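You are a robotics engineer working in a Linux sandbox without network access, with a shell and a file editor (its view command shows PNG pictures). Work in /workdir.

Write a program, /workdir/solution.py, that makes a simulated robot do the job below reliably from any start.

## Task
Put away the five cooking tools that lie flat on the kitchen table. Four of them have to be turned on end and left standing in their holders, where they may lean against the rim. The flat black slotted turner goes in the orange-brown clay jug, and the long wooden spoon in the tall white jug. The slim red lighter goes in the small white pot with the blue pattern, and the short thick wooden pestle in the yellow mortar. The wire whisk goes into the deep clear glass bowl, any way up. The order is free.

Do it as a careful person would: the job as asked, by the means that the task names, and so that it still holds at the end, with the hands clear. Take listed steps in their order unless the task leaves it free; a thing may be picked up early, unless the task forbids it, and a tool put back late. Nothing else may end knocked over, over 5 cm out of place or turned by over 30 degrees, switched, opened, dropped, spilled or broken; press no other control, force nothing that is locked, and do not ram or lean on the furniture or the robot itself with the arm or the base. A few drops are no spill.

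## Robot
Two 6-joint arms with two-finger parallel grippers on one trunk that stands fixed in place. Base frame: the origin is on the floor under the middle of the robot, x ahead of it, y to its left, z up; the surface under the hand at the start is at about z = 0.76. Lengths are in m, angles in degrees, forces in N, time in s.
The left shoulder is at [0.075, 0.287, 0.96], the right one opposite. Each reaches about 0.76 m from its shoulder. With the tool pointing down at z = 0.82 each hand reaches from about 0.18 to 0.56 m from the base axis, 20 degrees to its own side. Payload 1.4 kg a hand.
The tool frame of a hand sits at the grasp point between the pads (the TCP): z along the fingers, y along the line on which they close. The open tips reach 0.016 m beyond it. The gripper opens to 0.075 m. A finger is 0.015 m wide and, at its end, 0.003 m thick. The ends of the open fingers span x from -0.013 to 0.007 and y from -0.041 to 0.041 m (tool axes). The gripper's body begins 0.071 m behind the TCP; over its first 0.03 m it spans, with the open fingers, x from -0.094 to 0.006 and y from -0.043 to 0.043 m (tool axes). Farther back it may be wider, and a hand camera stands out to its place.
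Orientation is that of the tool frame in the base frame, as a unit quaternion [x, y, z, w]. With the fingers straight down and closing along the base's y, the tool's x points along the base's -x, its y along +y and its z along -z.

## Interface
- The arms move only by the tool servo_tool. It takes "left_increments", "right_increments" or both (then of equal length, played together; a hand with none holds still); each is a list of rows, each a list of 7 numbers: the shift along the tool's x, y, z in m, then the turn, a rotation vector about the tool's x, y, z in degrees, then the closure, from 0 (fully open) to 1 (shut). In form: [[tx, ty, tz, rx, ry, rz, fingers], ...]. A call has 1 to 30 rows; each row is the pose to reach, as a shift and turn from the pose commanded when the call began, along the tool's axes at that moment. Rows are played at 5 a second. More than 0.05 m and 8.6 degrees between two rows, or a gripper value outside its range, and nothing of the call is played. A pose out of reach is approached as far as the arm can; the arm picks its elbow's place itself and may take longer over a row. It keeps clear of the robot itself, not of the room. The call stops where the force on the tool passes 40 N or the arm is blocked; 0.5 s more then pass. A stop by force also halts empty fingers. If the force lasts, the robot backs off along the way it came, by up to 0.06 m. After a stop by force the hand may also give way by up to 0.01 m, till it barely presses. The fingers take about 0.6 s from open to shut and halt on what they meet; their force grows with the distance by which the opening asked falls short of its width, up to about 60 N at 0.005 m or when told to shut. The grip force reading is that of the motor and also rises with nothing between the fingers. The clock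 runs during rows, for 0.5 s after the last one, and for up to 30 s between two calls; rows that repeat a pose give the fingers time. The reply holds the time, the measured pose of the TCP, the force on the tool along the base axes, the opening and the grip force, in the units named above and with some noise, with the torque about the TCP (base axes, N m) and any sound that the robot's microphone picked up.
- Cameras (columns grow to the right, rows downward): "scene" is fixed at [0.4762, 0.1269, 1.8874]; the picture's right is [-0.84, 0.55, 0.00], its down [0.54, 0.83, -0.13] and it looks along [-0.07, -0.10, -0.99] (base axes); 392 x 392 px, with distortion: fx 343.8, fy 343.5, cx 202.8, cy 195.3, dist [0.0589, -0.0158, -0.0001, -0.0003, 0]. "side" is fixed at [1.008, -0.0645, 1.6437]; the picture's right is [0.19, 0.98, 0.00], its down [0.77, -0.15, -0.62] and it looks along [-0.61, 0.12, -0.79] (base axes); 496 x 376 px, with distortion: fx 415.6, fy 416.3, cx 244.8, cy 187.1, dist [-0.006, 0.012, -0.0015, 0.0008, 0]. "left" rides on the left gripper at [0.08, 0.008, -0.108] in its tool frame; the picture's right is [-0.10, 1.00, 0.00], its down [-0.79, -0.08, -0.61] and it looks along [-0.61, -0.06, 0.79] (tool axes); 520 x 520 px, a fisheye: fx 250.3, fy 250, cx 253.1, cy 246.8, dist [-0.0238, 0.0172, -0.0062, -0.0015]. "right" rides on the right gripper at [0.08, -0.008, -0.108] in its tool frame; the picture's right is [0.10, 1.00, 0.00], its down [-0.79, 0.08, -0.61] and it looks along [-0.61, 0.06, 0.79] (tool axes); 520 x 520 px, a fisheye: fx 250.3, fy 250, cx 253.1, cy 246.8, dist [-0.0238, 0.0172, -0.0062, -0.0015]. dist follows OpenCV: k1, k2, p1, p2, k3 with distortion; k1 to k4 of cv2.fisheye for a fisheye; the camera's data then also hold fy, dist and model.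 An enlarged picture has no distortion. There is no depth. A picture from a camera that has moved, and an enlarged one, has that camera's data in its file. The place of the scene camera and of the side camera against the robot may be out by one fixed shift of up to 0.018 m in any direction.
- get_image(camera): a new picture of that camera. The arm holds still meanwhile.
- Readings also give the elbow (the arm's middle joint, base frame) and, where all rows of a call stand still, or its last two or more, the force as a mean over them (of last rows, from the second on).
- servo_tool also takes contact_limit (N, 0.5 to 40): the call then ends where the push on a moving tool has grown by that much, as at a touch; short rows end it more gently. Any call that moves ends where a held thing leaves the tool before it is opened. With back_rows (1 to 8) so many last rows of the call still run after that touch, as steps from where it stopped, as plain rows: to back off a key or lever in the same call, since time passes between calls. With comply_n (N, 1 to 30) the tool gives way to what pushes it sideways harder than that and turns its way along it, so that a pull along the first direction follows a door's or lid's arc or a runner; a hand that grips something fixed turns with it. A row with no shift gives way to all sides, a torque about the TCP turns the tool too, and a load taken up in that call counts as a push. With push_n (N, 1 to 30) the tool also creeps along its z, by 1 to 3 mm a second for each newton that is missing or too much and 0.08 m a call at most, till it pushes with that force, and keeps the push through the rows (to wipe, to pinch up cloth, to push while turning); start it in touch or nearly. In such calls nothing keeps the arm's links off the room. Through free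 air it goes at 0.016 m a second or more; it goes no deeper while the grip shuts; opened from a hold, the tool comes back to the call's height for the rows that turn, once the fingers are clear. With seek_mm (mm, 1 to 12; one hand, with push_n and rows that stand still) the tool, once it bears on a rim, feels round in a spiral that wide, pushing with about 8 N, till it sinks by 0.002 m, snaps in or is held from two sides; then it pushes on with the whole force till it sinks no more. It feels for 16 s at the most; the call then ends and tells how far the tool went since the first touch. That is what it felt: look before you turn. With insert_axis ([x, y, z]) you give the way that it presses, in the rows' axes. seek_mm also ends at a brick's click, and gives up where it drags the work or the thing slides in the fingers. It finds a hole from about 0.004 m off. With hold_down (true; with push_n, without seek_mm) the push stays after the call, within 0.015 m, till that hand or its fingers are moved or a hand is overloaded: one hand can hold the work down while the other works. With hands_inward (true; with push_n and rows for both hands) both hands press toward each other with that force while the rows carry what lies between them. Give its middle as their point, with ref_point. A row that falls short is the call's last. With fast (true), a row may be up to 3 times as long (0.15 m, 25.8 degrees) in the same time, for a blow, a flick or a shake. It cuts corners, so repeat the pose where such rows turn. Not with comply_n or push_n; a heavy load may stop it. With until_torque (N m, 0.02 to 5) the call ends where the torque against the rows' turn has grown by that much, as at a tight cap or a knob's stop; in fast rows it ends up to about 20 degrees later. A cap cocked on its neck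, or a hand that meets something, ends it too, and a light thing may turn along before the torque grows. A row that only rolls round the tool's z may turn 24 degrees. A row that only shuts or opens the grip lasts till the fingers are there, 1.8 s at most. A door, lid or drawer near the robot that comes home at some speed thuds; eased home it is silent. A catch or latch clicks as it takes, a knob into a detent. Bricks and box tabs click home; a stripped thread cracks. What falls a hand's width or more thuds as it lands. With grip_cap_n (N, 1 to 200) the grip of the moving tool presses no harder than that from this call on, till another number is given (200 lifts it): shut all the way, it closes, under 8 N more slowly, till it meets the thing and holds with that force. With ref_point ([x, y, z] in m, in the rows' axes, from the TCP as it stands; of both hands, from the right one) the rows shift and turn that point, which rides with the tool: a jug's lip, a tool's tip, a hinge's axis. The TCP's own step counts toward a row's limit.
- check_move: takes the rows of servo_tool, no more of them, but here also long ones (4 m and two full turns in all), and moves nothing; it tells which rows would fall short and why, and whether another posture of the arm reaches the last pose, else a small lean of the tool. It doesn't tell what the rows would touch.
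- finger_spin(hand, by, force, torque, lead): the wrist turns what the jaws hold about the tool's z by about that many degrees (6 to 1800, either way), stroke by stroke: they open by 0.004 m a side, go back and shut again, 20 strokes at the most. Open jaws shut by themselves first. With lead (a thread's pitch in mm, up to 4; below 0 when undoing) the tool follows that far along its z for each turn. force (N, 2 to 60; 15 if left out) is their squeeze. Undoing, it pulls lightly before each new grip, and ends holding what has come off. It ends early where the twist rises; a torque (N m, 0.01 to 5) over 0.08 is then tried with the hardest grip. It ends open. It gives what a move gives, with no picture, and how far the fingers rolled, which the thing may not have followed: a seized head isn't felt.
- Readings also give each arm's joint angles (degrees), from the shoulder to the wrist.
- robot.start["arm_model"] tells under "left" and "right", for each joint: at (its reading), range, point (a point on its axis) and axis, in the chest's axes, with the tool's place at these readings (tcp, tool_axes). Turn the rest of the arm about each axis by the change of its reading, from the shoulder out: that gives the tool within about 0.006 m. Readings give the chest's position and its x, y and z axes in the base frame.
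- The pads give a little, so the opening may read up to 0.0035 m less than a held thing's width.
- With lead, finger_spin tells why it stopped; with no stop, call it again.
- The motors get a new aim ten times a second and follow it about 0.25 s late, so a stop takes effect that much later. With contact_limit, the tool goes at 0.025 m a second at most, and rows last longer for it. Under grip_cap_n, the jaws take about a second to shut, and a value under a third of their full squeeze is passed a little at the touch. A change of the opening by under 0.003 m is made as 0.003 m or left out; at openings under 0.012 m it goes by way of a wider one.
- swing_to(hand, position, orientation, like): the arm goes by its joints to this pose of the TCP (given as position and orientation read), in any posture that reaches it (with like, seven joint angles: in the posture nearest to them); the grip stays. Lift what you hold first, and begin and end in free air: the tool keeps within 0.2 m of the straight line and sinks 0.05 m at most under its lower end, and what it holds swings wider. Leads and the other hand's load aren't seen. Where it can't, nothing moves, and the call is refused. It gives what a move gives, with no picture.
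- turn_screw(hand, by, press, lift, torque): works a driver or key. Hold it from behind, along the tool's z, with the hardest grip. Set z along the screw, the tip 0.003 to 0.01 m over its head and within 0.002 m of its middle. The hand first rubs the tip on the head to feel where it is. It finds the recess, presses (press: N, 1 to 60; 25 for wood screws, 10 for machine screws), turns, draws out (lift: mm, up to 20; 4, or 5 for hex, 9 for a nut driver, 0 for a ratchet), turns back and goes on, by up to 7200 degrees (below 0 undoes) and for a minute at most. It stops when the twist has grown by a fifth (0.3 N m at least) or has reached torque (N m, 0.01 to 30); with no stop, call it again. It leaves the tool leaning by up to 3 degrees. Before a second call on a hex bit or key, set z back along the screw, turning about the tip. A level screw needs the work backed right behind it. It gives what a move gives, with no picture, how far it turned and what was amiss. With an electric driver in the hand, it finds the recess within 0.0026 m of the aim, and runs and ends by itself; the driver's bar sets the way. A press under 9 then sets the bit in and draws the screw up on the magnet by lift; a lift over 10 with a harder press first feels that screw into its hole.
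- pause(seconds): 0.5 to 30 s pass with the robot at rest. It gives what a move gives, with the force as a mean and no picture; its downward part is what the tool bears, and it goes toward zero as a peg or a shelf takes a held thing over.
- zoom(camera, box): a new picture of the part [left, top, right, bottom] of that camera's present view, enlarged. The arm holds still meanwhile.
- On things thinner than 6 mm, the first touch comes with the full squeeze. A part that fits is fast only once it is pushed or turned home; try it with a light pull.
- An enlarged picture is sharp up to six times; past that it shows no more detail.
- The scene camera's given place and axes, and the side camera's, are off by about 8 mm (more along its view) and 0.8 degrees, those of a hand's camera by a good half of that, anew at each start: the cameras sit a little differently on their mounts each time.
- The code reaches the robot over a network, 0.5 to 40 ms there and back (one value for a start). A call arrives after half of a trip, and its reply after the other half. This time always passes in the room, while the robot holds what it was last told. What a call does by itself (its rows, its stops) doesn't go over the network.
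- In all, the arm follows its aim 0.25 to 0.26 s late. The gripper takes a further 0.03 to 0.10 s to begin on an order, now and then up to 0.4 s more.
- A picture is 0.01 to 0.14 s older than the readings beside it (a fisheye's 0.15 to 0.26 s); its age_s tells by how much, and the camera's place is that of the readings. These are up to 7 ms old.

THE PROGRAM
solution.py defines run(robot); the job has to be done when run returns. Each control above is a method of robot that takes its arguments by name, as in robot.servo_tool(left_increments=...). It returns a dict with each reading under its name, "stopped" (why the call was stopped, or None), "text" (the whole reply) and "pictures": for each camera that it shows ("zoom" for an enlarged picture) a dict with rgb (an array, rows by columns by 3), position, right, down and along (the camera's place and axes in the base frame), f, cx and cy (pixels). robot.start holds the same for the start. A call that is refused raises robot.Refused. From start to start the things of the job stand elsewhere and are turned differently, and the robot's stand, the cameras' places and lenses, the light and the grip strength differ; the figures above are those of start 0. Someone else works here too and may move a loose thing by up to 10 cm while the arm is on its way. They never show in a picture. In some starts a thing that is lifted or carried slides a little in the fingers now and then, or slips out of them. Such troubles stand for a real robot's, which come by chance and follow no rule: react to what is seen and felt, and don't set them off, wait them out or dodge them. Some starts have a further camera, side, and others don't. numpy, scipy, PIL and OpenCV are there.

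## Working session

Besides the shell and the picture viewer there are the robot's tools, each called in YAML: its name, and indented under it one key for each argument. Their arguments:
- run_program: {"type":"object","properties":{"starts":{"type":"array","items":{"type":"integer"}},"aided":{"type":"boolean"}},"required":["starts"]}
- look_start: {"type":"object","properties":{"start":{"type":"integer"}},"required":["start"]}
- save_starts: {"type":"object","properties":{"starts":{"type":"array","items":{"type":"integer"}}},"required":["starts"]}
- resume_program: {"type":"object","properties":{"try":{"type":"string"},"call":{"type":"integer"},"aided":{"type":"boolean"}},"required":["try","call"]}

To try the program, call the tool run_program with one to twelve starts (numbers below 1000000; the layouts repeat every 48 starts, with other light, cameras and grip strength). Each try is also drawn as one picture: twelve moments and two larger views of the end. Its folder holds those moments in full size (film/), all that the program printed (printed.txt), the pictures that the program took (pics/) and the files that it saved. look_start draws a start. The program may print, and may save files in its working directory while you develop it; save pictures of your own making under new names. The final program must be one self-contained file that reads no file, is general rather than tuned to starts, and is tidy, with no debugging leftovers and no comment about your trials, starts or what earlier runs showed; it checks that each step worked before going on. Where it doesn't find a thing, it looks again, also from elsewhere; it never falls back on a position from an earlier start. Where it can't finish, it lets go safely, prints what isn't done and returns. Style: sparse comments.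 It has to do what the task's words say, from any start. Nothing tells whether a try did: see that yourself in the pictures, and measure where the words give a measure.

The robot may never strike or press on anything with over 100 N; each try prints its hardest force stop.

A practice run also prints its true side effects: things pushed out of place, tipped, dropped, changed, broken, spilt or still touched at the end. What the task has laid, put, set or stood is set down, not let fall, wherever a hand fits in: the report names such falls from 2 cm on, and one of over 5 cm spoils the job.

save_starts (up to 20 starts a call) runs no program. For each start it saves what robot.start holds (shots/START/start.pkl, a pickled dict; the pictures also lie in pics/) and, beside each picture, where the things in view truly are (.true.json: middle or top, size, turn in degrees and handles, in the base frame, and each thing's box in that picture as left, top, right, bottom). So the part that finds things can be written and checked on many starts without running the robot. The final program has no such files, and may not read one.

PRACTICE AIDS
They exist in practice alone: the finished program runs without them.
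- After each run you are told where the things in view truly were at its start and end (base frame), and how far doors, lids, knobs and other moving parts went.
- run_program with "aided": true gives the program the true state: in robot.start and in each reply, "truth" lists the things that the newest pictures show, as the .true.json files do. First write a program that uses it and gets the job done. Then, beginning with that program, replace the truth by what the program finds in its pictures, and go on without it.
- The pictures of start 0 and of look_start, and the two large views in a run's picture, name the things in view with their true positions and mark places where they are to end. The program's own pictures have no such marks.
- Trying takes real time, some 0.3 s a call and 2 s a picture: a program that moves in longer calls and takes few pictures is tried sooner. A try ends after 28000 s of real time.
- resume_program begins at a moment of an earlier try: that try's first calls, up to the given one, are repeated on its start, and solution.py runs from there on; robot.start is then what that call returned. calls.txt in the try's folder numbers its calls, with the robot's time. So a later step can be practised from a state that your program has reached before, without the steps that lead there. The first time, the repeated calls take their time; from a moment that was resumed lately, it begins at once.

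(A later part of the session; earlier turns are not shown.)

```bash
cd /workdir/dev; cat src/d_rig.py src/e_survey.py
```

```text
class Trouble(Exception):
    """A step didn't work."""


def hand_balls(width):
    fingers = [FINGER_BALLS * [1, side, 1, 1] + [0, side * width / 2, 0, 0] for side in (1, -1)]
    balls = np.concatenate(fingers + [PALM_BALLS])
    return balls[:, :3], balls[:, 3]


class Fingers:
    """The open fingers, as a landmark for their own camera."""
    name, faint = "fingers", False

    def outline(self, eye):
        return joined([segments([spaced(edge * [1, side, 1], 0.002)]) for edge in FINGER_EDGES for side in (1, -1)])


class Arm:
    """One arm: what its readings are off by, the load (a tool in the hand's frame), and its moves."""

    def __init__(self, rig, name):
        start = rig.robot.start
        self.rig, self.name = rig, name
        self.chain = Chain(start["arm_model"][name], np.array(start["chest position"]))
        self.offsets, self.shift = Unknown([1, 2, 3, 5, 3, 3]), Unknown([0.004] * 3)
        self.seat = Unknown(spread(0.45, 0.7))
        self.mount = inverse(self.reading) @ Lens(start["pictures"][name]).given
        self.bias, self.width, self.load = pose(), OPEN, None

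    def read(self, what):
        return self.rig.reply[f"{self.name}_{what}"]

    @property
    def reading(self):
        return pose(self.read("position"), Rot.from_quat(self.read("orientation")).as_matrix())

    @property
    def q(self):
        return self.chain.inverse(self.reading)[0]

    @property
    def M(self):
        return self.forward(self.q) @ self.bias

    @property
    def held(self):
        return self.load.moved(self.M @ self.load.M)

    @property
    def grasping(self):
        return self.read("opening") > 0.004

    def forward(self, q):
        """Where the tool truly is when the joints read q."""
        return self.chain.forward(q + self.offsets.x)[0] @ pose(self.shift.x)

    def inverse(self, M):
        """What the joints read when the tool is at M, and how many degrees they keep from their limits."""
        q, fold = self.chain.inverse(M @ pose(-self.shift.x))
        q = q - self.offsets.x
        low, high = self.chain.limits.T
        return q, np.minimum(np.minimum(q - low, high - q).min(-1), (np.minimum(fold, fold - self.offsets.x[2]) - 15) / 2)

    def link_balls(self, q):
        points = self.chain.forward(q + self.offsets.x)[1]
        return np.einsum("bj,...jk->...bk", LINK_BALLS[:, :-1], points), LINK_BALLS[:, -1]

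    def balls(self):
        centres, radii = hand_balls(self.read("opening"))
        return joined([self.link_balls(self.q), (carry(self.M, centres), radii)])

    def play(self, poses, **options):
        """Sends poses, in the terms of the readings. They count from the reading, which makes up for the sag."""
        last = self.reading
        for k in range(0, len(poses), 30):
            steps, last = inverse(last) @ poses[k:k + 30], poses[k:k + 30][-1]
            rows = np.c_[steps[:, :3, 3], Rot.from_matrix(steps[:, :3, :3]).as_rotvec(degrees=True),
                         np.full(len(steps), 1 - self.width / OPEN)]
            self.rig.reply = self.rig.robot.servo_tool(**{self.name + "_increments": rows.tolist()}, **options)
            if self.rig.reply["stopped"]:
                raise Trouble(f"the {self.name} arm stopped: {self.rig.reply['stopped']}")
            if self.load and not self.grasping:
                raise Trouble(f"the {self.load.name} has slipped out")

    def set_fingers(self, width):
        self.width = min(width, OPEN)
        self.play(np.array([self.reading] * 3))

    def follow(self, path):
        """Moves the joints through the postures of path, with a soft start and end."""
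        q = spaced(np.array([self.q, *path]), 0.2, 6)
        poses = self.chain.forward(q)[0]
        change = inverse(poses[:-1]) @ poses[1:]
        effort = np.maximum.reduce([np.linalg.norm(change[:, :3, 3], axis=1) / 0.05,
                                    Rot.from_matrix(change[:, :3, :3]).magnitude() / np.radians(8.6),
                                    np.abs(np.diff(q, axis=0)).max(1) / 9])
        done = np.r_[0, np.cumsum(effort)] / (0.6 if self.load else 0.8)
        count = int(done[-1]) + 1
        at = np.r_[np.arange(0.5, count), count] / count
        self.bias = pose()
        self.play(poses[np.minimum(np.searchsorted(done, at * done[-1]), len(poses) - 1)])
        if np.abs(self.q - q[-1]).max() > 6:
            raise Trouble(f"the {self.name} arm fell short")

    def line(self, M, speed=0.08, **options):
        """Moves the tool straight to M."""
        goal = self.chain.forward(self.inverse(M @ inverse(self.bias))[0])[0]
        twist = twist_of(inverse(self.reading) @ goal)
        count = int(max(np.linalg.norm(twist[3:]) * 5 / speed, np.degrees(np.linalg.norm(twist[:3])) / 3)) + 1
        self.play(self.reading @ step(np.arange(1, count + 1)[:, None] / count * twist), **options)

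    def descend(self, M, heights):
        """Goes down through these heights above M, and makes sure that nothing is in the way."""
        for height in heights:
            self.line(raised(M, height), 0.08 if height > 0.015 else 0.035)
            note("descend", height, (self.M[:3, 3] - raised(M, height)[:3, 3]) * 1000)
            if self.M[2, 3] - M[2, 3] - height > 0.02:
                raise Trouble(f"something is in the way of the {self.name} arm")

    def set_down(self, M):
        """Lowers the load to M, and a little farther if it doesn't bear there yet."""
        for height in (0, -0.006, -0.012):
            self.descend(M, [height])
            lag = self.M[2, 3] - M[2, 3] - height
            if lag > 0.004:
                return self.line(raised(self.M, lag / 2))


class Rig:
    """The robot with its cameras."""

    def __init__(self, robot):
        self.robot, self.reply, self.random = robot, robot.start, np.random.default_rng(0)
        self.arms = [Arm(self, name) for name in ("left", "right")]
        self.fixed = {name: (Lens(picture), Unknown(spread(0.7, 12)))
                      for name, picture in robot.start["pictures"].items() if name in ("scene", "side")}

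    @property
    def loads(self):
        return [arm.held for arm in self.arms if arm.load]

    def other(self, arm):
        return self.arms[arm is self.arms[0]]

    def zoom(self, camera, point, size):
        lens, error = self.fixed[camera]
        half = min(size / 2 * lens.f[0] / np.linalg.norm(point - lens.eye), lens.size.min() / 2 - 1)
        centre = np.clip(lens.project(np.asarray(point)), half, lens.size - half)
        picture = self.robot.zoom(camera=camera, box=np.r_[centre - half, centre + half].tolist())["pictures"]["zoom"]
        view = View(picture, lambda view: view.given @ step(error.x), [error], spread(0, 0),
                    joined(arm.balls() for arm in self.arms), self.loads)
        view.camera = camera
        return view

    def overview(self):
        spots = [("scene", (x, y, TABLE), 0.5) for x in (0.39, 0.71) for y in (-0.34, 0.02, 0.38)]
        spots += [("side", (0.52, y, TABLE + 0.04), 0.65) for y in (-0.2, 0.2) if "side" in self.fixed]
        return [self.zoom(*spot) for spot in spots]

    def hand_view(self, arm):
        self.reply = self.robot.pause(seconds=0.5)
        q, bias = arm.q, arm.bias
        picture = self.robot.get_image(camera=arm.name)["pictures"][arm.name]
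        upper = tuple(part[:len(UPPER_BALLS)] for part in arm.link_balls(q))
        view = View(picture, lambda view: arm.forward(q) @ bias @ step(arm.seat.x) @ step(view.error.x) @ arm.mount,
                    [arm.offsets, arm.shift, arm.seat], spread(0.25, 2), joined([upper, self.other(arm).balls()]), self.loads)
        view.arm, view.unmasked = arm, view.valid.copy()
        finger = FINGER_HULL + [0, arm.read("opening") / 2, 0]
        for hull in (finger, finger * [1, -1, 1], np.r_[PALM_HULL, PALM_HULL * [1, -1, 1]]):
            corners = cv2.convexHull(np.int32(view.project(carry(arm.M, hull))))
            cv2.fillConvexPoly(view.valid, corners, 0)
            cv2.polylines(view.valid, [corners], True, 0, 9)
        return view

    def seat_camera(self, arm, views):
        """Finds where the arm's camera sits against the open fingers."""
        shift, copies = Unknown(spread(0, 5)), [copy.copy(view) for view in views]
        for view in copies:
            view.place, view.unknowns = lambda _: step(shift.x) @ arm.mount, [shift]
            view.valid, view.screens, view.fields = view.unmasked, None, {}
            view.update()
        shift.x = -climb([Sight(view, Fingers()) for view in copies], step, shift.sigma)
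        fit(copies, [Fingers()], {}, [shift], (3, 2, 2))
        arm.mount = step(shift.x) @ arm.mount


LANDMARKS = ("mortar", "clay jug", "turner", "lighter", "whisk")
SEARCH_ORDER = ("mortar", "clay jug", "white jug", "pot", "bowl", "turner", "lighter", "whisk", "spoon", "pestle")


def turn_handle(jug, views, things):
    """Turns a jug about its axis to where something of its colour stands out from it."""
    def score(M):
        points, total = carry(M, jug.handle), 0
        for view in views:
            beyond = points + 0.3 * unit(points - view.eye)
            clear = ~np.any([thing.hides(beyond, view.eye) for thing in things if thing.name in VESSELS], 0)
            total += (likeness(view.colours(points[clear], things, None), jug.name) - 0.4).sum() if clear.any() else 0
        return total

    jug.M = max(jug.M @ pose(R=turn(np.radians(np.arange(0, 360, 5))[:, None] * UP)), key=score)


def settle(thing, views, things, sigma, count=120, blurs=(1.5, 1, 0)):
    """Moves a thing, within sigma, to where the pictures show it."""
    M, sights = thing.M, [Sight(view, thing, things) for view in views]
    x = climb(sights, lambda x: M @ step(x, thing.centre) @ inverse(M), sigma, count, blurs)
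    thing.M = M @ step(x, thing.centre)
    if not thing.faint:
        fit(views, without(things, thing.name) + [thing], {thing.name: sigma}, reaches=(3, 2))


def ranked(found, views, things):
    return sorted(((resemblance(thing, views, things), thing) for thing in found), key=lambda pair: -pair[0])


def find(name, views, things, table, count=6):
    """The likeliest places of a thing, each with its score, the best first."""
    found = Map(views, name, without(things, name)).candidates(count, table)
    for thing in found:
        settle(thing, views, things, thing.slack)
    return ranked(found, views, things)


def find_standing(name, holder, views, things):
    """The same for a tool that leans in its holder."""
    tool, found = Tool(name, pose()), []
    rolls = (0,) if name in ("pestle", "whisk") else (0, 90)
    for stand in STANDS[name]:
        ways = combinations((stand.leans[-1], stand.rest), np.arange(0, 360, 30), rolls)
        found += [tool.moved(M) for M in tool.upright(holder, stand, *ways)]
    for sigma, count, blurs, keep in ((spread((25, 5, 5), (3, 8, 8)), 100, (3, 1.5), 6), (spread((15, 3, 3), 4), 300, (1.5, 1, 0), 1)):
        for tool in found:
            settle(tool, views, [holder], sigma, count, blurs)
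        best = ranked([tool for tool in found if holder.contains(tool)] or found, views, things)[:keep]
        found = [tool for _, tool in best]
    return best


def register(view, things, sigma, blurs):
    """Searches for the error of a hand camera's view that lays the things' outlines on edges."""
    view.error.x[:] = 0
    view.update()
    tool = view.M @ inverse(view.arm.mount)
    pivot = view.arm.mount[:3, 3]
    sights = [Sight(view, thing, things) for thing in things]
    x = climb(sights, lambda x: tool @ inverse(step(x, pivot)) @ inverse(tool), sigma, 1200, blurs)
    view.error.x = twist_of(step(x, pivot))
    view.update()


def register_fixed(views, things):
    """Searches for the error of a fixed camera that lays the things' outlines on the edges in its views."""
    pivot = np.mean([thing.middle for thing in things], 0)
    sights = [Sight(view, thing, things) for view in views for thing in things]
    x = climb(sights, lambda x: step(x, pivot), spread(0.8, 20), 1500, (9, 5, 2.5, 1))
    views[0].unknowns[0].x = twist_of(inverse(views[0].given) @ inverse(step(x, pivot)) @ views[0].M)
    for view in views:
        view.update()


def calibrate(rig, views, things):
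    unknowns = [error for _, error in rig.fixed.values()] + [view.error for view in views]
    unknowns += [u for arm in rig.arms for u in (arm.offsets, arm.shift, arm.seat)]
    fit(views, things, {thing.name: thing.slack * [1, 1, 1, 2, 2, 1] for thing in things}, unknowns, (5, 4, 3, 3, 2, 2))
```

```bash
cd /workdir/dev; cat src/f_plan.py
```

```text
# Without a stand, the tool is first shifted on the table.
Plan = namedtuple("Plan", "cost arm grip stand", defaults=(None,) * 3)
FINGER_TIPS = metres([(5, 0, 16), (-10.5, 0, 16), (-14, 0, 12), (-25, 0, -1)])
HOVER, SPARE, RETREAT, DETOUR = 0.06, 0.024, 0.08, 3


def shortfall(value, wanted):
    return np.clip(1 - value / wanted, 0, None) ** 2


def grips_at(stations, rolls=(0, -8, 8, -16, 16)):
    """Grips as rows: station, tilt along the tool, roll about it, which way round, and rank of the station."""
    k, tilt, roll, facing = combinations(np.arange(len(stations)), np.arange(-50, 51, 10), rolls, (1, -1))
    return np.c_[metres(stations)[k], np.radians(tilt), np.radians(roll), facing, k]


def grip_poses(tool, grips):
    """Poses of the hand in these grips on a lying tool, with the fingertips on or over the table, and their costs."""
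    s, tilt, roll, facing, rank = np.atleast_2d(grips).T
    along = unit(tool.M[:3, 0] * [1, 1, 0])
    down = np.sin(roll)[:, None] * np.cross(UP, along) - np.cos(roll)[:, None] * UP
    cos, sin = np.cos(tilt)[:, None], np.sin(tilt)[:, None]
    M = pose(carry(tool.M, tool.axis_at(s)), axes(facing[:, None] * (cos * along - sin * down), cos * down + sin * along))
    width, slope = tool.width_at(s), np.abs(np.sin(roll))
    lowest = carry(M, FINGER_TIPS)[..., 2].min(1) - (width + SPARE) / 2 * slope - TABLE
    rise = np.maximum(-lowest, 0)
    bite = M[:, 2, 3] - TABLE - (lowest + rise + (width + SPARE / 2) * slope)
    M[:, :3, 3] -= (rise / np.cos(roll))[:, None] * down
    cost = 0.3 * rank + (tilt / 0.6) ** 2 + (roll / 0.25) ** 2 + 4 * shortfall(bite, 0.006)
    centres, radii = hand_balls(width.min())
    rest = centres[:, 2] < -0.008
    return M, np.where((tool.distance(carry(M, centres[rest])) - radii[rest]).min(1) > -0.002, cost, np.inf)


class Planner:
    """Grips, placings and paths for one arm among the things. It shuns hand poses near those that have missed."""

    def __init__(self, arm, things, table, misses):
        self.arm, self.things, self.table, self.misses = arm, things, table, misses
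        self.other = arm.rig.other(arm).balls()

    def distance(self, centres, radii, things):
        x, z = centres[..., 0], centres[..., 2]
        base, far = np.maximum(x - 0.15, z - 0.91), np.maximum(0.88 - x, z - 1.02)
        distances = [thing.distance(centres) + 0.005 * thing.lying for thing in things]
        return (np.min(distances + [base, far, ball_distance(centres, *self.other) - 0.015], 0) - radii).min(-1)

    def clearance(self, q, width, load=None, ignore=None, gripping=False):
        """For each posture, how far the arm and its load keep from everything."""
        M = self.arm.forward(q)
        own, radii = hand_balls(width)
        links, thick = self.arm.link_balls(q)
        hand, things = carry(M, own), without(self.things, ignore)
        least = [self.distance(hand, radii, things), self.distance(links[:, 4:], thick[4:], things) - 0.002,
                 1.5 * (hand[..., 2] - TABLE - radii)[:, own[:, 2] < (-0.04 if gripping else 1)].min(1)]
        if load:
            centres, sizes = (part[::2] for part in load.balls())
            centres = carry(M, centres)
            inner = np.linalg.norm(centres[:, :, None] - links[:, None], axis=-1) - thick - sizes[:, None]
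            least += [self.distance(centres, sizes, things), (centres[..., 2] - TABLE - sizes).min(1), inner.min((1, 2))]
        return np.min(least, 0)

    def rate(self, cost, stages, width, ignore, gripping=False):
        """Adds the cost of going straight through stages of poses: infinite where the arm can't or would touch."""
        margin = np.min([self.arm.inverse(M)[1] for M in stages], 0)
        total, able = np.full(len(margin), np.inf), np.nonzero((margin > 2) & (cost < np.inf))[0]
        if len(able):
            room = np.min([self.clearance(self.arm.inverse(M[able])[0], width, None, ignore, gripping) for M in stages], 0)
            total[able] = np.where(room > 0.003, 3 * shortfall(margin[able], 12) + 8 * shortfall(room, 0.026), np.inf)
        for miss in self.misses:
            total += 4 * np.exp(-(((stages[0] - miss) / (0.4, 0.4, 0.4, 0.04)) ** 2).sum((1, 2)))
        return cost + total

    def rate_on_table(self, cost, M, width, name):
        return self.rate(cost, [raised(M, height) for height in (0, HOVER / 2, HOVER)], width + SPARE, name, True)

    def rate_grips(self, tool, grips, shifts=np.eye(4)):
        M, cost = grip_poses(tool, grips)
        return self.rate_on_table(cost, shifts @ M, tool.width_at(np.atleast_2d(grips)[:, 0]).max(), tool.name)

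    def placings(self, tool, holder, stand):
        """Poses of the tool as it is let go in its holder, how far above these it enters, and their costs."""
        k, way, roll = combinations(np.arange(len(stand.leans)), np.arange(0, 360, 45), np.arange(0, 360, 15))
        T = tool.upright(holder, stand, np.array(stand.leans)[k], way, roll)
        centres, radii = (part[::2] for part in tool.own_balls())
        room = self.distance(carry(T, centres), radii, without(self.things, tool.name, holder.name))
        cost = np.where(room > 0.01, stand.cost + 0.5 * k + 3 * shortfall(room, 0.04), np.inf)
        return T, holder.height + 0.025 - stand.up / 1000, cost

    def rate_placings(self, load, placings):
        """A tall tool should lean away from the hand, so that it doesn't follow the fingers as they leave."""
        T, depth, cost = placings
        M = T @ inverse(load.M)
        tall = np.maximum(load.length * np.abs(T[:, 2, 0]) - 0.17, 0)
        cost = cost + 12 * tall * (1 - dot(unit(T[:, :2, 0]), unit(M[:, :2, 2])))
        stages = [M, raised(M, depth / 2), raised(M, depth), M @ pose(-RETREAT / 2 * UP), M @ pose(-RETREAT * UP)]
        return self.rate(cost, stages, 0.045, load.name)

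    def placing(self, holder, inertia):
        """The best placing of the load, and how far above it enters. Inertia is the cost of a degree's move."""
        options = []
        for stand in STANDS[self.arm.load.name]:
            T, depth, _ = placings = self.placings(self.arm.load, holder, stand)
            move = np.abs(self.arm.inverse(raised(T @ inverse(self.arm.load.M), depth))[0] - self.arm.q).max(1)
            cost = self.rate_placings(self.arm.load, placings) + inertia * move
            options.append((cost.min(), T[cost.argmin()], depth))
        cost, T, depth = min(options, key=lambda option: option[0])
        note("placing", cost)
        if cost == np.inf:
            raise Trouble(f"the {self.arm.load.name} can't be brought into the {holder.name} as it is held")
        return T, depth

    def holds(self, tool, holder, stand, grips, cost):
        """Yields the index and the whole cost of grips that beat all before them, with the placing counted in."""
        placings, best = self.placings(tool, holder, stand), np.inf
        for k in np.argsort(cost)[:70]:
            if cost[k] + stand.cost >= best:
                return
            load = tool.moved(inverse(grip_poses(tool, grips[k])[0][0]) @ tool.M)
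            whole = cost[k] + self.rate_placings(load, placings).min()
            if whole < best:
                best = whole
                yield k, whole

    def direct_plans(self, tool, holder):
        for stand in STANDS[tool.name]:
            grips = grips_at(stand.stations)
            for k, cost in self.holds(tool, holder, stand, grips, self.rate_grips(tool, grips)):
                yield Plan(cost, self.arm, grips[k], stand)

    def shifts(self, tool):
        """Motions that bring a lying tool to a free place on the table, and their costs."""
        x, y, yaw = combinations(np.arange(0.26, 0.68, 0.03), np.arange(-0.54, 0.5, 0.03), np.radians(np.arange(0, 360, 30)))
        shifts = pose(np.c_[x, y, 0 * x], turn(yaw[:, None] * UP)) @ pose(-tool.middle * [1, 1, 0])
        points = carry(shifts, tool.skin()[np.r_[0:30:5, 29]])
        inset = self.table.inset(points).min(1)
        gap = np.min([thing.gap(points) for thing in footing(without(self.things, tool.name))], 0).min(1)
        free = (inset > 0.035) & (gap > 0.035) & ((self.table.bare(points) > 0.025) | (tool.gap(points) < 0.03)).all(1)
        cost = 2 * shortfall(inset, 0.1) + shortfall(gap, 0.08) + 2 * np.hypot(x - tool.middle[0], y - tool.middle[1])
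        return shifts[free], cost[free]

    def rate_onward(self, tool, holder, shifts):
        """The cost of putting the tool away after each of the shifts."""
        least = np.full(len(shifts), np.inf)
        for stand in STANDS[tool.name]:
            grips = grips_at(stand.stations, (0,))
            own = grip_poses(tool, grips)[1]
            for k, whole in list(self.holds(tool, holder, stand, grips, own))[-2:]:
                least = np.minimum(least, whole - own[k] + self.rate_grips(tool, grips[k], shifts))
        return least

    def shift_plans(self, tool, shifts, cost):
        grips = grips_at(SHIFT_STATIONS[tool.name])
        first = self.rate_grips(tool, grips)
        for facing in (1, -1):
            for k in np.argsort(np.where(grips[:, 3] == facing, first, np.inf))[:3]:
                if first[k] < np.inf:
                    onward = cost + self.rate_grips(tool, grips[k], shifts) - grip_poses(tool, grips[k])[1]
                    yield Plan(DETOUR + first[k] + onward.min(initial=np.inf), self.arm, grips[k])

    def route(self, goal, width):
        """A smooth path of postures to goal that keeps clear of things, with a load low and over the table."""
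        arm, start, load, random = self.arm, self.arm.q, self.arm.load, self.arm.rig.random
        low, high = arm.chain.limits.T + [(4, 4, 34, 4, 4, 4), (-4,) * 6]
        t = np.linspace(0, 1, 36)[:, None]
        k = np.arange(5)
        weights = np.array([1, 4, 6, 4, 1]) * t ** k * (1 - t) ** (4 - k)
        straight = start + k[:, None] / 4 * (goal - start)

        def judge(knots):
            q = weights @ knots
            room = self.clearance(q.reshape(-1, 6), width, load).reshape(q.shape[:2])
            least = np.minimum(room[0, 0] + 0.002 * np.arange(len(t)), room[0, -1] + 0.002 * np.arange(len(t))[::-1])
            tight = np.maximum(np.minimum(least - 0.004, 0.012) - room, 0).sum(1)
            cost = np.linalg.norm(np.diff(q, axis=1), axis=2).sum(1) / 100 + 20 * shortfall(room, 0.045).mean(1) + 300 * tight
            if load:
                middle = carry(arm.forward(q), load.middle[None])[..., 0, :]
                cost += (8 * middle[..., 2] + 30 * np.maximum(0.06 - self.table.inset(middle), 0)).mean(1)
            return cost, tight, room

        _, _, room = judge(straight[None])
        if room.min() > 0.045 and not load:
            return weights @ straight
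        best = np.array([straight] * 6)
        best[1:, 1:4] = arm.inverse(raised(arm.forward(straight[1:4]), np.linspace(0.05, 0.3, 5)[:, None]))[0]
        for size in (25, 18, 12, 8, 5, 3):
            knots = np.r_[best, best[random.integers(len(best), size=50)]]
            knots[len(best):, 1:4] += size * random.normal(size=(50, 3, 6)) * (random.random((50, 3, 6)) < 0.5)
            knots[:, 1:4] = np.clip(knots[:, 1:4], low, high)
            cost, tight, room = judge(knots)
            best = knots[np.argsort(cost)[:5]]
        note("route", room[cost.argmin(), ::5] * 1000)
        if tight[cost.argmin()] > 0.01:
            raise Trouble(f"the {arm.name} arm has no free way")
        return weights @ best[0]


def good_shifts(tool, holder, planners):
    """Shifts of a lying tool, the best for putting it away first, and their costs."""
    shifts, cost = planners[0].shifts(tool)
    cost = cost + np.min([planner.rate_onward(tool, holder, shifts) for planner in planners], 0).clip(0, 20)
    order = np.argsort(cost)
    return shifts[order], cost[order]


def plan_for(tool, holder, planners):
    """The cheapest way to put a tool away, or to shift it first to where that is easier."""
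    plans = [Plan(np.inf)] + [plan for planner in planners for plan in planner.direct_plans(tool, holder)]
    if min(plan.cost for plan in plans) > DETOUR + 1.5:
        shifts, cost = good_shifts(tool, holder, planners)
        plans += [plan for planner in planners for plan in planner.shift_plans(tool, shifts[:200], cost[:200])]
    return min(plans, key=lambda plan: plan.cost)
```

```bash
cd /workdir/dev; cat src/g_job.py; cat devtail.py build.py ev.py
```

```text
# The least score at which a thing counts as seen.
SEEN = {"pestle": 0.12, "spoon": 0.2, "turner": 0.3, "lighter": 0.3, "whisk": 0.2, "mortar": 0.14, "pot": 0.17,
        "white jug": 0.2, "clay jug": 0.2, "bowl": 0.2, "cup": 0.2}
STANDING, TRIES, ROUNDS = 0.12, 7, 40


class Scene:
    """What is known about the table, and the ways to look at it."""

    def __init__(self, robot):
        self.rig, self.table, self.cups, self.misses = Rig(robot), None, [], []
        self.known, self.scores, self.missing = {}, {}, set(SEARCH_ORDER)
        self.tours = itertools.cycle([SURVEY[1::2], SURVEY[::2], SURVEY])

    @property
    def things(self):
        return list(self.known.values())

    def planner(self, arm):
        return Planner(arm, self.things + self.cups, self.table, self.misses)

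    def travel(self, arm, q):
        arm.follow(self.planner(arm).route(q, max(arm.width, 0.03)))

    def park(self):
        for arm in self.rig.arms:
            if np.abs(arm.q - PARK).max() > 5:
                self.travel(arm, PARK)

    def tour(self, postures):
        """Pictures of the table from both hands."""
        views = []
        for arm in self.rig.arms:
            arm.set_fingers(OPEN)
            for q in postures[self.planner(arm).clearance(postures, OPEN) > 0.03]:
                self.travel(arm, q)
                views.append(self.rig.hand_view(arm))
            self.park()
        return views

    def search(self, name, views, standing=False):
        """Looks for a thing anywhere on the table; if it may be standing, in its holder too."""
        found = [(score / SEEN[name], thing) for score, thing in find(name, views, self.things, self.table)]
        if standing and HOLDERS.get(name) in self.known:
            holder = self.known[HOLDERS[name]]
            found += [(score / STANDING, tool) for score, tool in find_standing(name, holder, views, self.things)]
        score, thing = max(found, key=lambda pair: pair[0], default=(0, None))
        note("search", name, [s for s, _ in found], thing)
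        if score > 1:
            self.known[name] = thing
            self.missing.discard(name)
            if name in HANDLES:
                turn_handle(thing, views, self.things)

    def survey(self):
        """Calibrates cameras and arms on the things that are easy to see, then finds all."""
        rig = self.rig
        for arm in rig.arms:
            arm.follow([PARK])
        fixed = rig.overview()
        above = [view for view in fixed if view.camera == "scene"]
        self.table = Table(above)
        for name in LANDMARKS:
            self.search(name, above)
        hands = self.tour(SURVEY)
        for arm in rig.arms:
            rig.seat_camera(arm, [view for view in hands if view.arm is arm][:4])
        for sigma, blurs in ((spread(4, 12), (6, 4, 2, 1)), (spread(1, 4), (3, 1.5, 1))):
            for view in hands:
                register(view, self.things, sigma, blurs)
            calibrate(rig, above + hands, self.things)
        if "side" in rig.fixed:
            register_fixed(fixed[len(above):], self.things)
            calibrate(rig, fixed + hands, self.things)
        self.table = Table(fixed + hands)
        for name in SEARCH_ORDER:
            self.search(name, fixed + hands)
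        calibrate(rig, fixed + hands, self.things)
        self.cups = [cup for score, cup in find("cup", fixed + hands, self.things, self.table, 4) if score > SEEN["cup"]]
        self.scores = {thing.name: match(thing, fixed, self.things)[0] for thing in self.things}
        note("survey", self.scores, [arm.offsets.x for arm in rig.arms], [cup.middle for cup in self.cups])
        snapshot(self, "survey", fixed + hands)

    def review(self, touched):
        """With the arms parked, checks that everything is in its place, and searches for what isn't."""
        fixed = self.rig.overview()
        note("review", {t.name: match(t, fixed, self.things)[0] for t in self.things})
        snapshot(self, "review", fixed)
        for name, thing in self.known.items():
            if match(thing, fixed, self.things)[0] < 0.7 * self.scores.get(name, STANDING):
                self.missing.add(name)
        if self.missing:
            hands = self.tour(next(self.tours))
            for view in hands:
                self.align(view)
            snapshot(self, "tour", fixed + hands)
            for name in SEARCH_ORDER:
                if name in self.missing:
                    self.search(name, fixed + hands, name in touched)
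        self.scores = {thing.name: match(thing, fixed, self.things)[0] for thing in self.things}

    def align(self, view):
        things = without(self.things, *self.missing)
        register(view, things, spread(0.8, 4), (3, 1.5, 1))
        view.error.sigma = spread(0.6, 4)
        fit([view], things, {}, [view.error], (3, 2, 2))

    def look(self, arm, spot=None):
        """Pictures from the hand and, of a spot, from the fixed cameras. They tell where the hand truly is."""
        view = self.rig.hand_view(arm)
        self.align(view)
        arm.bias = arm.bias @ step(view.error.x)
        note("bias", arm.name, twist_of(arm.bias) * np.r_[[57.3] * 3, [1000] * 3])
        return [view] + [self.rig.zoom(camera, spot, 0.45) for camera in self.rig.fixed if spot is not None]

    def track(self, name, views):
        """Brings a thing's place up to date from close by, and tells whether it has been moved."""
        snapshot(self, "track " + name, views)
        thing = self.known[name]
        before = thing.skin()
        settle(thing, views, self.things, thing.slack)
        score = resemblance(thing, views, self.things)
        others = [pair for pair in find(name, views, self.things, self.table, 3)
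                  if np.linalg.norm(pair[1].middle - thing.middle) < 0.15]
        note("track", name, score, [s for s, _ in others], thing)
        if others and others[0][0] > max(1.3 * score, SEEN[name]):
            score, self.known[name] = others[0]
        if score < 0.5 * SEEN[name]:
            self.missing.add(name)
            raise Trouble(f"the {name} isn't where it was")
        return np.linalg.norm(self.known[name].skin().mean(0) - before.mean(0)) > 0.015

    def check_vessels(self, views):
        """Makes sure that no vessel in these pictures has come to stand somewhere else."""
        for thing in without(self.things, *TOOLS, *self.missing):
            values = np.concatenate([Sight(view, thing, self.things).agreement(blur=1) for view in views])
            note("vessel", thing.name, len(values), values.mean() if len(values) else 0)
            if len(values) > 40 and values.mean() < 0.5 * SEEN[thing.name]:
                for score, other in find(thing.name, views, self.things, self.table, 3)[:1]:
                    if score > SEEN[thing.name] and 0.015 < np.linalg.norm(other.middle - thing.middle) < 0.15:
                        self.known[thing.name] = other
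                        self.missing.add(thing.name)
                        raise Trouble(f"the {thing.name} has been moved")

    def gauge(self, arm, views):
        """Measures how the load lies in the hand."""
        snapshot(self, "gauge " + arm.load.name, views)
        tool = arm.held
        tool.centre = inverse(arm.load.M)[:3, 3]
        settle(tool, views, self.things, spread((5, 4, 1), (7, 1, 2)), 500)
        change = twist_of(inverse(arm.M @ arm.load.M @ pose(tool.centre)) @ tool.M @ pose(tool.centre))
        arm.load = tool.moved(inverse(arm.M) @ tool.M)
        note("gauge", match(tool, views, self.things), change * np.r_[[57.3] * 3, [1000] * 3], arm.held)


class Job(Scene):
    """The steps of the work."""

    def __init__(self, robot):
        super().__init__(robot)
        self.tries, self.touched = dict.fromkeys(HOLDERS, 0), set()

    def pick(self, arm, name, grip):
        width = self.known[name].width_at(grip[0])
        arm.set_fingers(width + SPARE)
        self.travel(arm, arm.inverse(raised(grip_poses(self.known[name], grip)[0][0], HOVER))[0])
        views = self.look(arm, self.known[name].middle)
        self.check_vessels(views)
        if self.track(name, views):
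            self.missing.add(name)
            raise Trouble(f"the {name} has been moved")
        tool, at = self.known[name], self.known[name].axis_at(grip[0])
        M = grip_poses(tool, grip)[0][0]
        try:
            arm.descend(M, (HOVER - 0.005, 0.02))
            if not tool.faint:
                self.look(arm)
            arm.descend(M, (0.008, 0))
            arm.set_fingers(0)
            note("shut", width, arm.read("opening"))
            if not arm.grasping or abs(arm.read("opening") + 0.001 - width) > 0.007:
                raise Trouble(f"the fingers missed the {name}")
        except Trouble:
            self.misses.append(M)
            self.missing.add(name)
            arm.set_fingers(width + SPARE)
            arm.line(raised(arm.M, HOVER))
            raise
        own = inverse(arm.M) @ self.known.pop(name).M
        arm.load = tool.moved(pose(carry(own, at[None])[0] * [1, 0, 1], axes(own[:3, 0] * [1, 0, 1], -UP)) @ pose(-at))
        self.touched.add(name)
        self.scores.pop(name, None)
        arm.line(raised(arm.M, HOVER))
        self.gauge(arm, self.look(arm, arm.held.middle))

    def let_go(self, arm):
        self.known[arm.load.name], arm.load = arm.held, None
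        gap = arm.read("opening")
        for spare in (0.005, SPARE):
            arm.set_fingers(gap + spare)

    def leave(self, arm, name):
        """Draws the open fingers back from a tool, and looks how it stands in its holder."""
        poses = arm.M @ pose(-RETREAT * np.linspace(1, 0.25, 4)[:, None] * UP)
        for M in poses[self.planner(arm).rate(0, [poses], arm.width, name) < np.inf][:1]:
            arm.line(M, 0.05)
        holder = self.known[HOLDERS[name]]
        views = self.look(arm, holder.middle)
        snapshot(self, "leave " + name, views)
        score, self.known[name] = find_standing(name, holder, views, self.things)[0]
        note("standing", score, self.known[name])
        if score < STANDING:
            self.missing.add(name)

    def lay(self, arm):
        """Lays the load down on the table, where it is easy to put away from."""
        name = arm.load.name
        tool = arm.load.moved(pose(np.r_[arm.held.middle[:2] - arm.load.centre[:2], TABLE]))
        shifts, cost = good_shifts(tool, self.known[HOLDERS[name]], [self.planner(each) for each in self.rig.arms])
        cost = self.planner(arm).rate_on_table(cost, shifts @ tool.M @ inverse(arm.load.M), arm.read("opening"), name)
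        note("lay", cost.min(initial=np.inf))
        if cost.min(initial=np.inf) == np.inf:
            raise Trouble(f"there is no room to lay the {name} down")
        T = shifts[cost.argmin()] @ tool.M
        self.travel(arm, arm.inverse(raised(T @ inverse(arm.load.M), HOVER))[0])
        self.gauge(arm, self.look(arm, arm.held.middle))
        arm.descend(T @ inverse(arm.load.M), (HOVER - 0.005, 0.012))
        arm.set_down(T @ inverse(arm.load.M))
        self.let_go(arm)
        self.known[name].M = T
        arm.line(raised(arm.M, HOVER), 0.05)
        self.track(name, self.look(arm, self.known[name].middle))

    def stand(self, arm):
        """Stands the load in its holder."""
        name, holder = arm.load.name, HOLDERS[arm.load.name]
        for attempt in range(5):
            T, depth = self.planner(arm).placing(self.known[holder], 0.05 if attempt else 0.003)
            above = raised(T @ inverse(arm.load.M), depth)
            if attempt and np.all(np.abs(twist_of(inverse(arm.M) @ above)) < spread(12, 35)):
                break
            self.travel(arm, arm.inverse(above)[0])
            views = self.look(arm, self.known[holder].middle)
            self.track(holder, views)
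            self.gauge(arm, views)
        else:
            raise Trouble(f"the {name} doesn't come to rest above the {holder}")
        try:
            arm.line(above)
            arm.descend(T @ inverse(arm.load.M), (depth - 0.01, depth - 0.045, 0.025))
            views = self.look(arm, self.known[holder].middle)
            self.check_vessels(views)
            self.gauge(arm, views)
            arm.descend(T @ inverse(arm.load.M), [0.012])
            arm.set_down(T @ inverse(arm.load.M))
        except Trouble:
            if arm.grasping:
                arm.line(raised(arm.M, above[2, 3] - arm.M[2, 3]))
            raise
        self.let_go(arm)
        self.leave(arm, name)

    def put_away(self, name):
        """Puts a tool in its holder, or shifts it to where that is easier."""
        self.tries[name] += 1
        plan = plan_for(self.known[name], self.known[HOLDERS[name]], [self.planner(arm) for arm in self.rig.arms])
        note("plan", name, plan.cost, plan.arm and plan.arm.name, plan.grip, plan.stand and plan.stand.foot)
        if plan.cost == np.inf:
            raise Trouble(f"no grip on the {name} is free")
        self.pick(plan.arm, name, plan.grip)
        if plan.stand:
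            self.stand(plan.arm)
        else:
            self.lay(plan.arm)

    def clear(self):
        """Empties the hands and takes the arms out of the way."""
        for arm in self.rig.arms:
            if arm.load and arm.grasping:
                self.lay(arm)
            elif arm.load:
                name = arm.load.name
                self.missing.add(name)
                self.let_go(arm)
                self.leave(arm, name)
        self.park()

    def done(self, name):
        return not self.missing & {name, HOLDERS[name]} and self.known[HOLDERS[name]].contains(self.known[name])

    def ready(self, name):
        if self.missing & {name, HOLDERS[name]} or self.done(name) or self.tries[name] >= TRIES:
            return False
        pestle = self.known.get("pestle")
        return not (name == "spoon" and pestle and pestle.lying and overlap(pestle, [self.known[name]]))

    def work(self):
        idle = 0
        for _ in range(ROUNDS):
            try:
                self.clear()
                self.review(self.touched)
                ready = [name for name in HOLDERS if self.ready(name)]
                idle = 0 if ready else idle + 1
                if ready:
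                    self.put_away(min(ready, key=lambda name: self.tries[name] // 3))
                elif not self.missing or idle == 3:
                    return
            except (Trouble, self.rig.robot.Refused) as trouble:
                print("Trying again:", trouble)
        self.clear()


def run(robot):
    job = Job(robot)
    try:
        job.survey()
        job.work()
    except (Trouble, robot.Refused) as trouble:
        print("Giving up:", trouble)
    for name, holder in HOLDERS.items():
        held = any(load.name == name for load in job.rig.loads)
        print(f"The {name} is {'in' if not held and job.done(name) else 'NOT seen in'} the {holder}.")


import pickle, time, traceback, os
np.set_printoptions(precision=3, suppress=True, linewidth=220)
DEV = dict(log=[], events=[], truth={}, n=0, t0=time.process_time(), out='.')
TRUE_NAMES = {'wooden spoon': 'spoon', 'glass bowl': 'bowl', 'blue and white pot': 'pot', 'milk jug': 'white jug'}


def fmt(a):
    if isinstance(a, Thing):
        t = DEV['truth'].get(a.name)
        o = f"[{a.name} mid {a.middle} x {a.M[:3, 0]}"
        if t and a.name in TOOLS: o += f" err {((a.middle - t['centre']) * 1000).round().astype(int)} true yaw {t['yaw']} tilt {t['tilt']}"
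        return o + "]"
    if isinstance(a, dict): return ' '.join(f'{k[:5]}={fmt(v)}' for k, v in a.items())
    if isinstance(a, (list, tuple)): return '(' + ' '.join(fmt(v) for v in a) + ')'
    if isinstance(a, (float, np.floating)): return f'{a:.3f}'
    if isinstance(a, np.ndarray) and np.abs(a).max(initial=0) > 3: return str(a.round(1))
    return str(a)


def note(*args):
    NOTES.append(' '.join([f"#{len(DEV['log'])} c{time.process_time() - DEV['t0']:.0f}", *[fmt(a) for a in args]]))
    if DEV['out'] != '.': real_print(NOTES[-1])


NOTES, real_print = [], print


def print(*args, **k):
    NOTES.append(f"#{len(DEV['log'])} PRINT " + ' '.join(map(str, args)))
    if not str(args[0]).startswith('The ') or 'NOT' in args[0]: real_print(f"#{len(DEV['log'])}", *args)


def snapshot(job, tag, views):
    vs = [dict(picture=v.picture, M=v.M.copy(), screens=v.screens, valid=np.packbits(v.valid > 0), loads=[(t.name, t.M) for t in v.loads],
               arm=v.arm.name if hasattr(v, 'arm') else None) for v in views]
    DEV['events'].append(dict(tag=tag, k=len(DEV['log']), views=vs, known={n: t.M.copy() for n, t in job.known.items()}, missing=set(job.missing),
                              cups=[c.M for c in job.cups], truth=dict(DEV['truth']), table=job.table.__dict__,
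                              arms=[dict(M=a.M, q=a.q, load=a.load and (a.load.name, a.load.M), offsets=a.offsets.x.copy(), shift=a.shift.x.copy(), mount=a.mount) for a in job.rig.arms]))


plain_init = View.__init__


def keeping_init(self, picture, *args):
    self.picture = picture
    plain_init(self, picture, *args)


View.__init__ = keeping_init


class Recorder:
    def __init__(self, robot):
        self.robot, self.start, self.Refused = robot, robot.start, robot.Refused
        self.see(self.start)

    def see(self, out):
        for t in out.get('truth') or []:
            if 'centre' in t: DEV['truth'][TRUE_NAMES.get(t['name'], t['name'])] = t

    def __getattr__(self, name):
        def call(**k):
            out = getattr(self.robot, name)(**k)
            DEV['log'].append((name, '', k, out))
            self.see(out)
            if out.get('stopped'): note('STOPPED', out['stopped'])
            for line in out.get('text', '').split('\n'):
                if line and (' leant ' in line or not line.startswith(('left', 'right', 'time', 'chest', 'zoom', 'picture'))) and name in ('servo_tool', 'pause'): note('TEXT', line)
            return out
        return call


plain_run = run


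def run(robot):
    recorder = Recorder(robot)
    try:
        plain_run(recorder)
    except Exception:
        print(traceback.format_exc())
    finally:
        note('end')
        if DEV['out'] == '.':
            pickle.dump((recorder.start, DEV['log'], DEV['events']), open('log.pkl', 'wb'))
            open('notes.txt', 'w').write('\n'.join(NOTES) + '\n')
import glob,sys,re
s=''.join(open(f).read() for f in sorted(glob.glob('/workdir/dev/src/*.py')))
if 'final' in sys.argv:
    s=''.join(l for l in s.splitlines(True) if not re.match(r'\s*(note|snapshot)\(',l))
else:
    s+=open('/workdir/dev/devtail.py').read()
    for f in sys.argv[1:]: s+=open(f).read()
compile(s,'solution.py','exec')
open('/workdir/solution.py','w').write(s); print(len(s.splitlines()),'lines')
from dv import *
import pickle
def note(*a): pass
import dv; dv.note=note
def events(run,prefix=''):
    return [e for e in pickle.load(open(f'/workdir/runs/{run}/log.pkl','rb'))[2] if e['tag'].startswith(prefix)]
def mk(n,M): return (Tool if n in TOOLS else Vessel)(n,M.copy())
def build(e,only=None):
    V=[]
    for d in e['views'][:only]:
        v=View(d['picture'],(lambda M: lambda view: M@step(view.error.x))(d['M']),[],spread(0,0),d['screens'],[mk(*l) for l in d['loads']])
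        v.valid=np.float32(np.unpackbits(d['valid'])[:v.valid.size].reshape(v.valid.shape)); v.hand=d['arm']; V.append(v)
    tb=Table.__new__(Table); tb.__dict__.update(e['table'])
    return V,[mk(n,M) for n,M in e['known'].items()],tb
def picture(v,things,extra=(),size=520,tag='',gamma=1):
    k=size/v.log.shape[0]; im=cv2.resize(rgb(v),None,fx=k,fy=k,interpolation=cv2.INTER_CUBIC)
    im=(255*(im/255.)**gamma).astype(np.uint8)
    for t in list(things)+list(extra):
        draw(v,Sight(v,t,things).points,im,k,(0,255,0) if t in things else [(0,255,255),(255,0,255),(255,255,0)][list(extra).index(t)%3])
    im=im[:,max(0,(im.shape[1]-size)//2):][:,:size].copy(); cv2.putText(im,tag,(5,18),0,0.55,(255,255,255),2)
    return im
if __name__=='__main__':
    import sys
    E=events(sys.argv[1]); ims=[]
    for a in sys.argv[2:]:
        k,_,sel=a.partition(':'); e=[e for e in E if e['k']==int(k)][-1]; V,T,tb=build(e)
        ims+=[picture(v,T,v.loads,tag=f"{k} {e['tag']}") for j,v in enumerate(V) if not sel or '%x'%j in sel]
    save('c.png',grid(ims,min(len(ims),3 if len(ims) in(5,6,9) else 4 if len(ims)>4 else 2 if len(ims)==4 else 3)))
```

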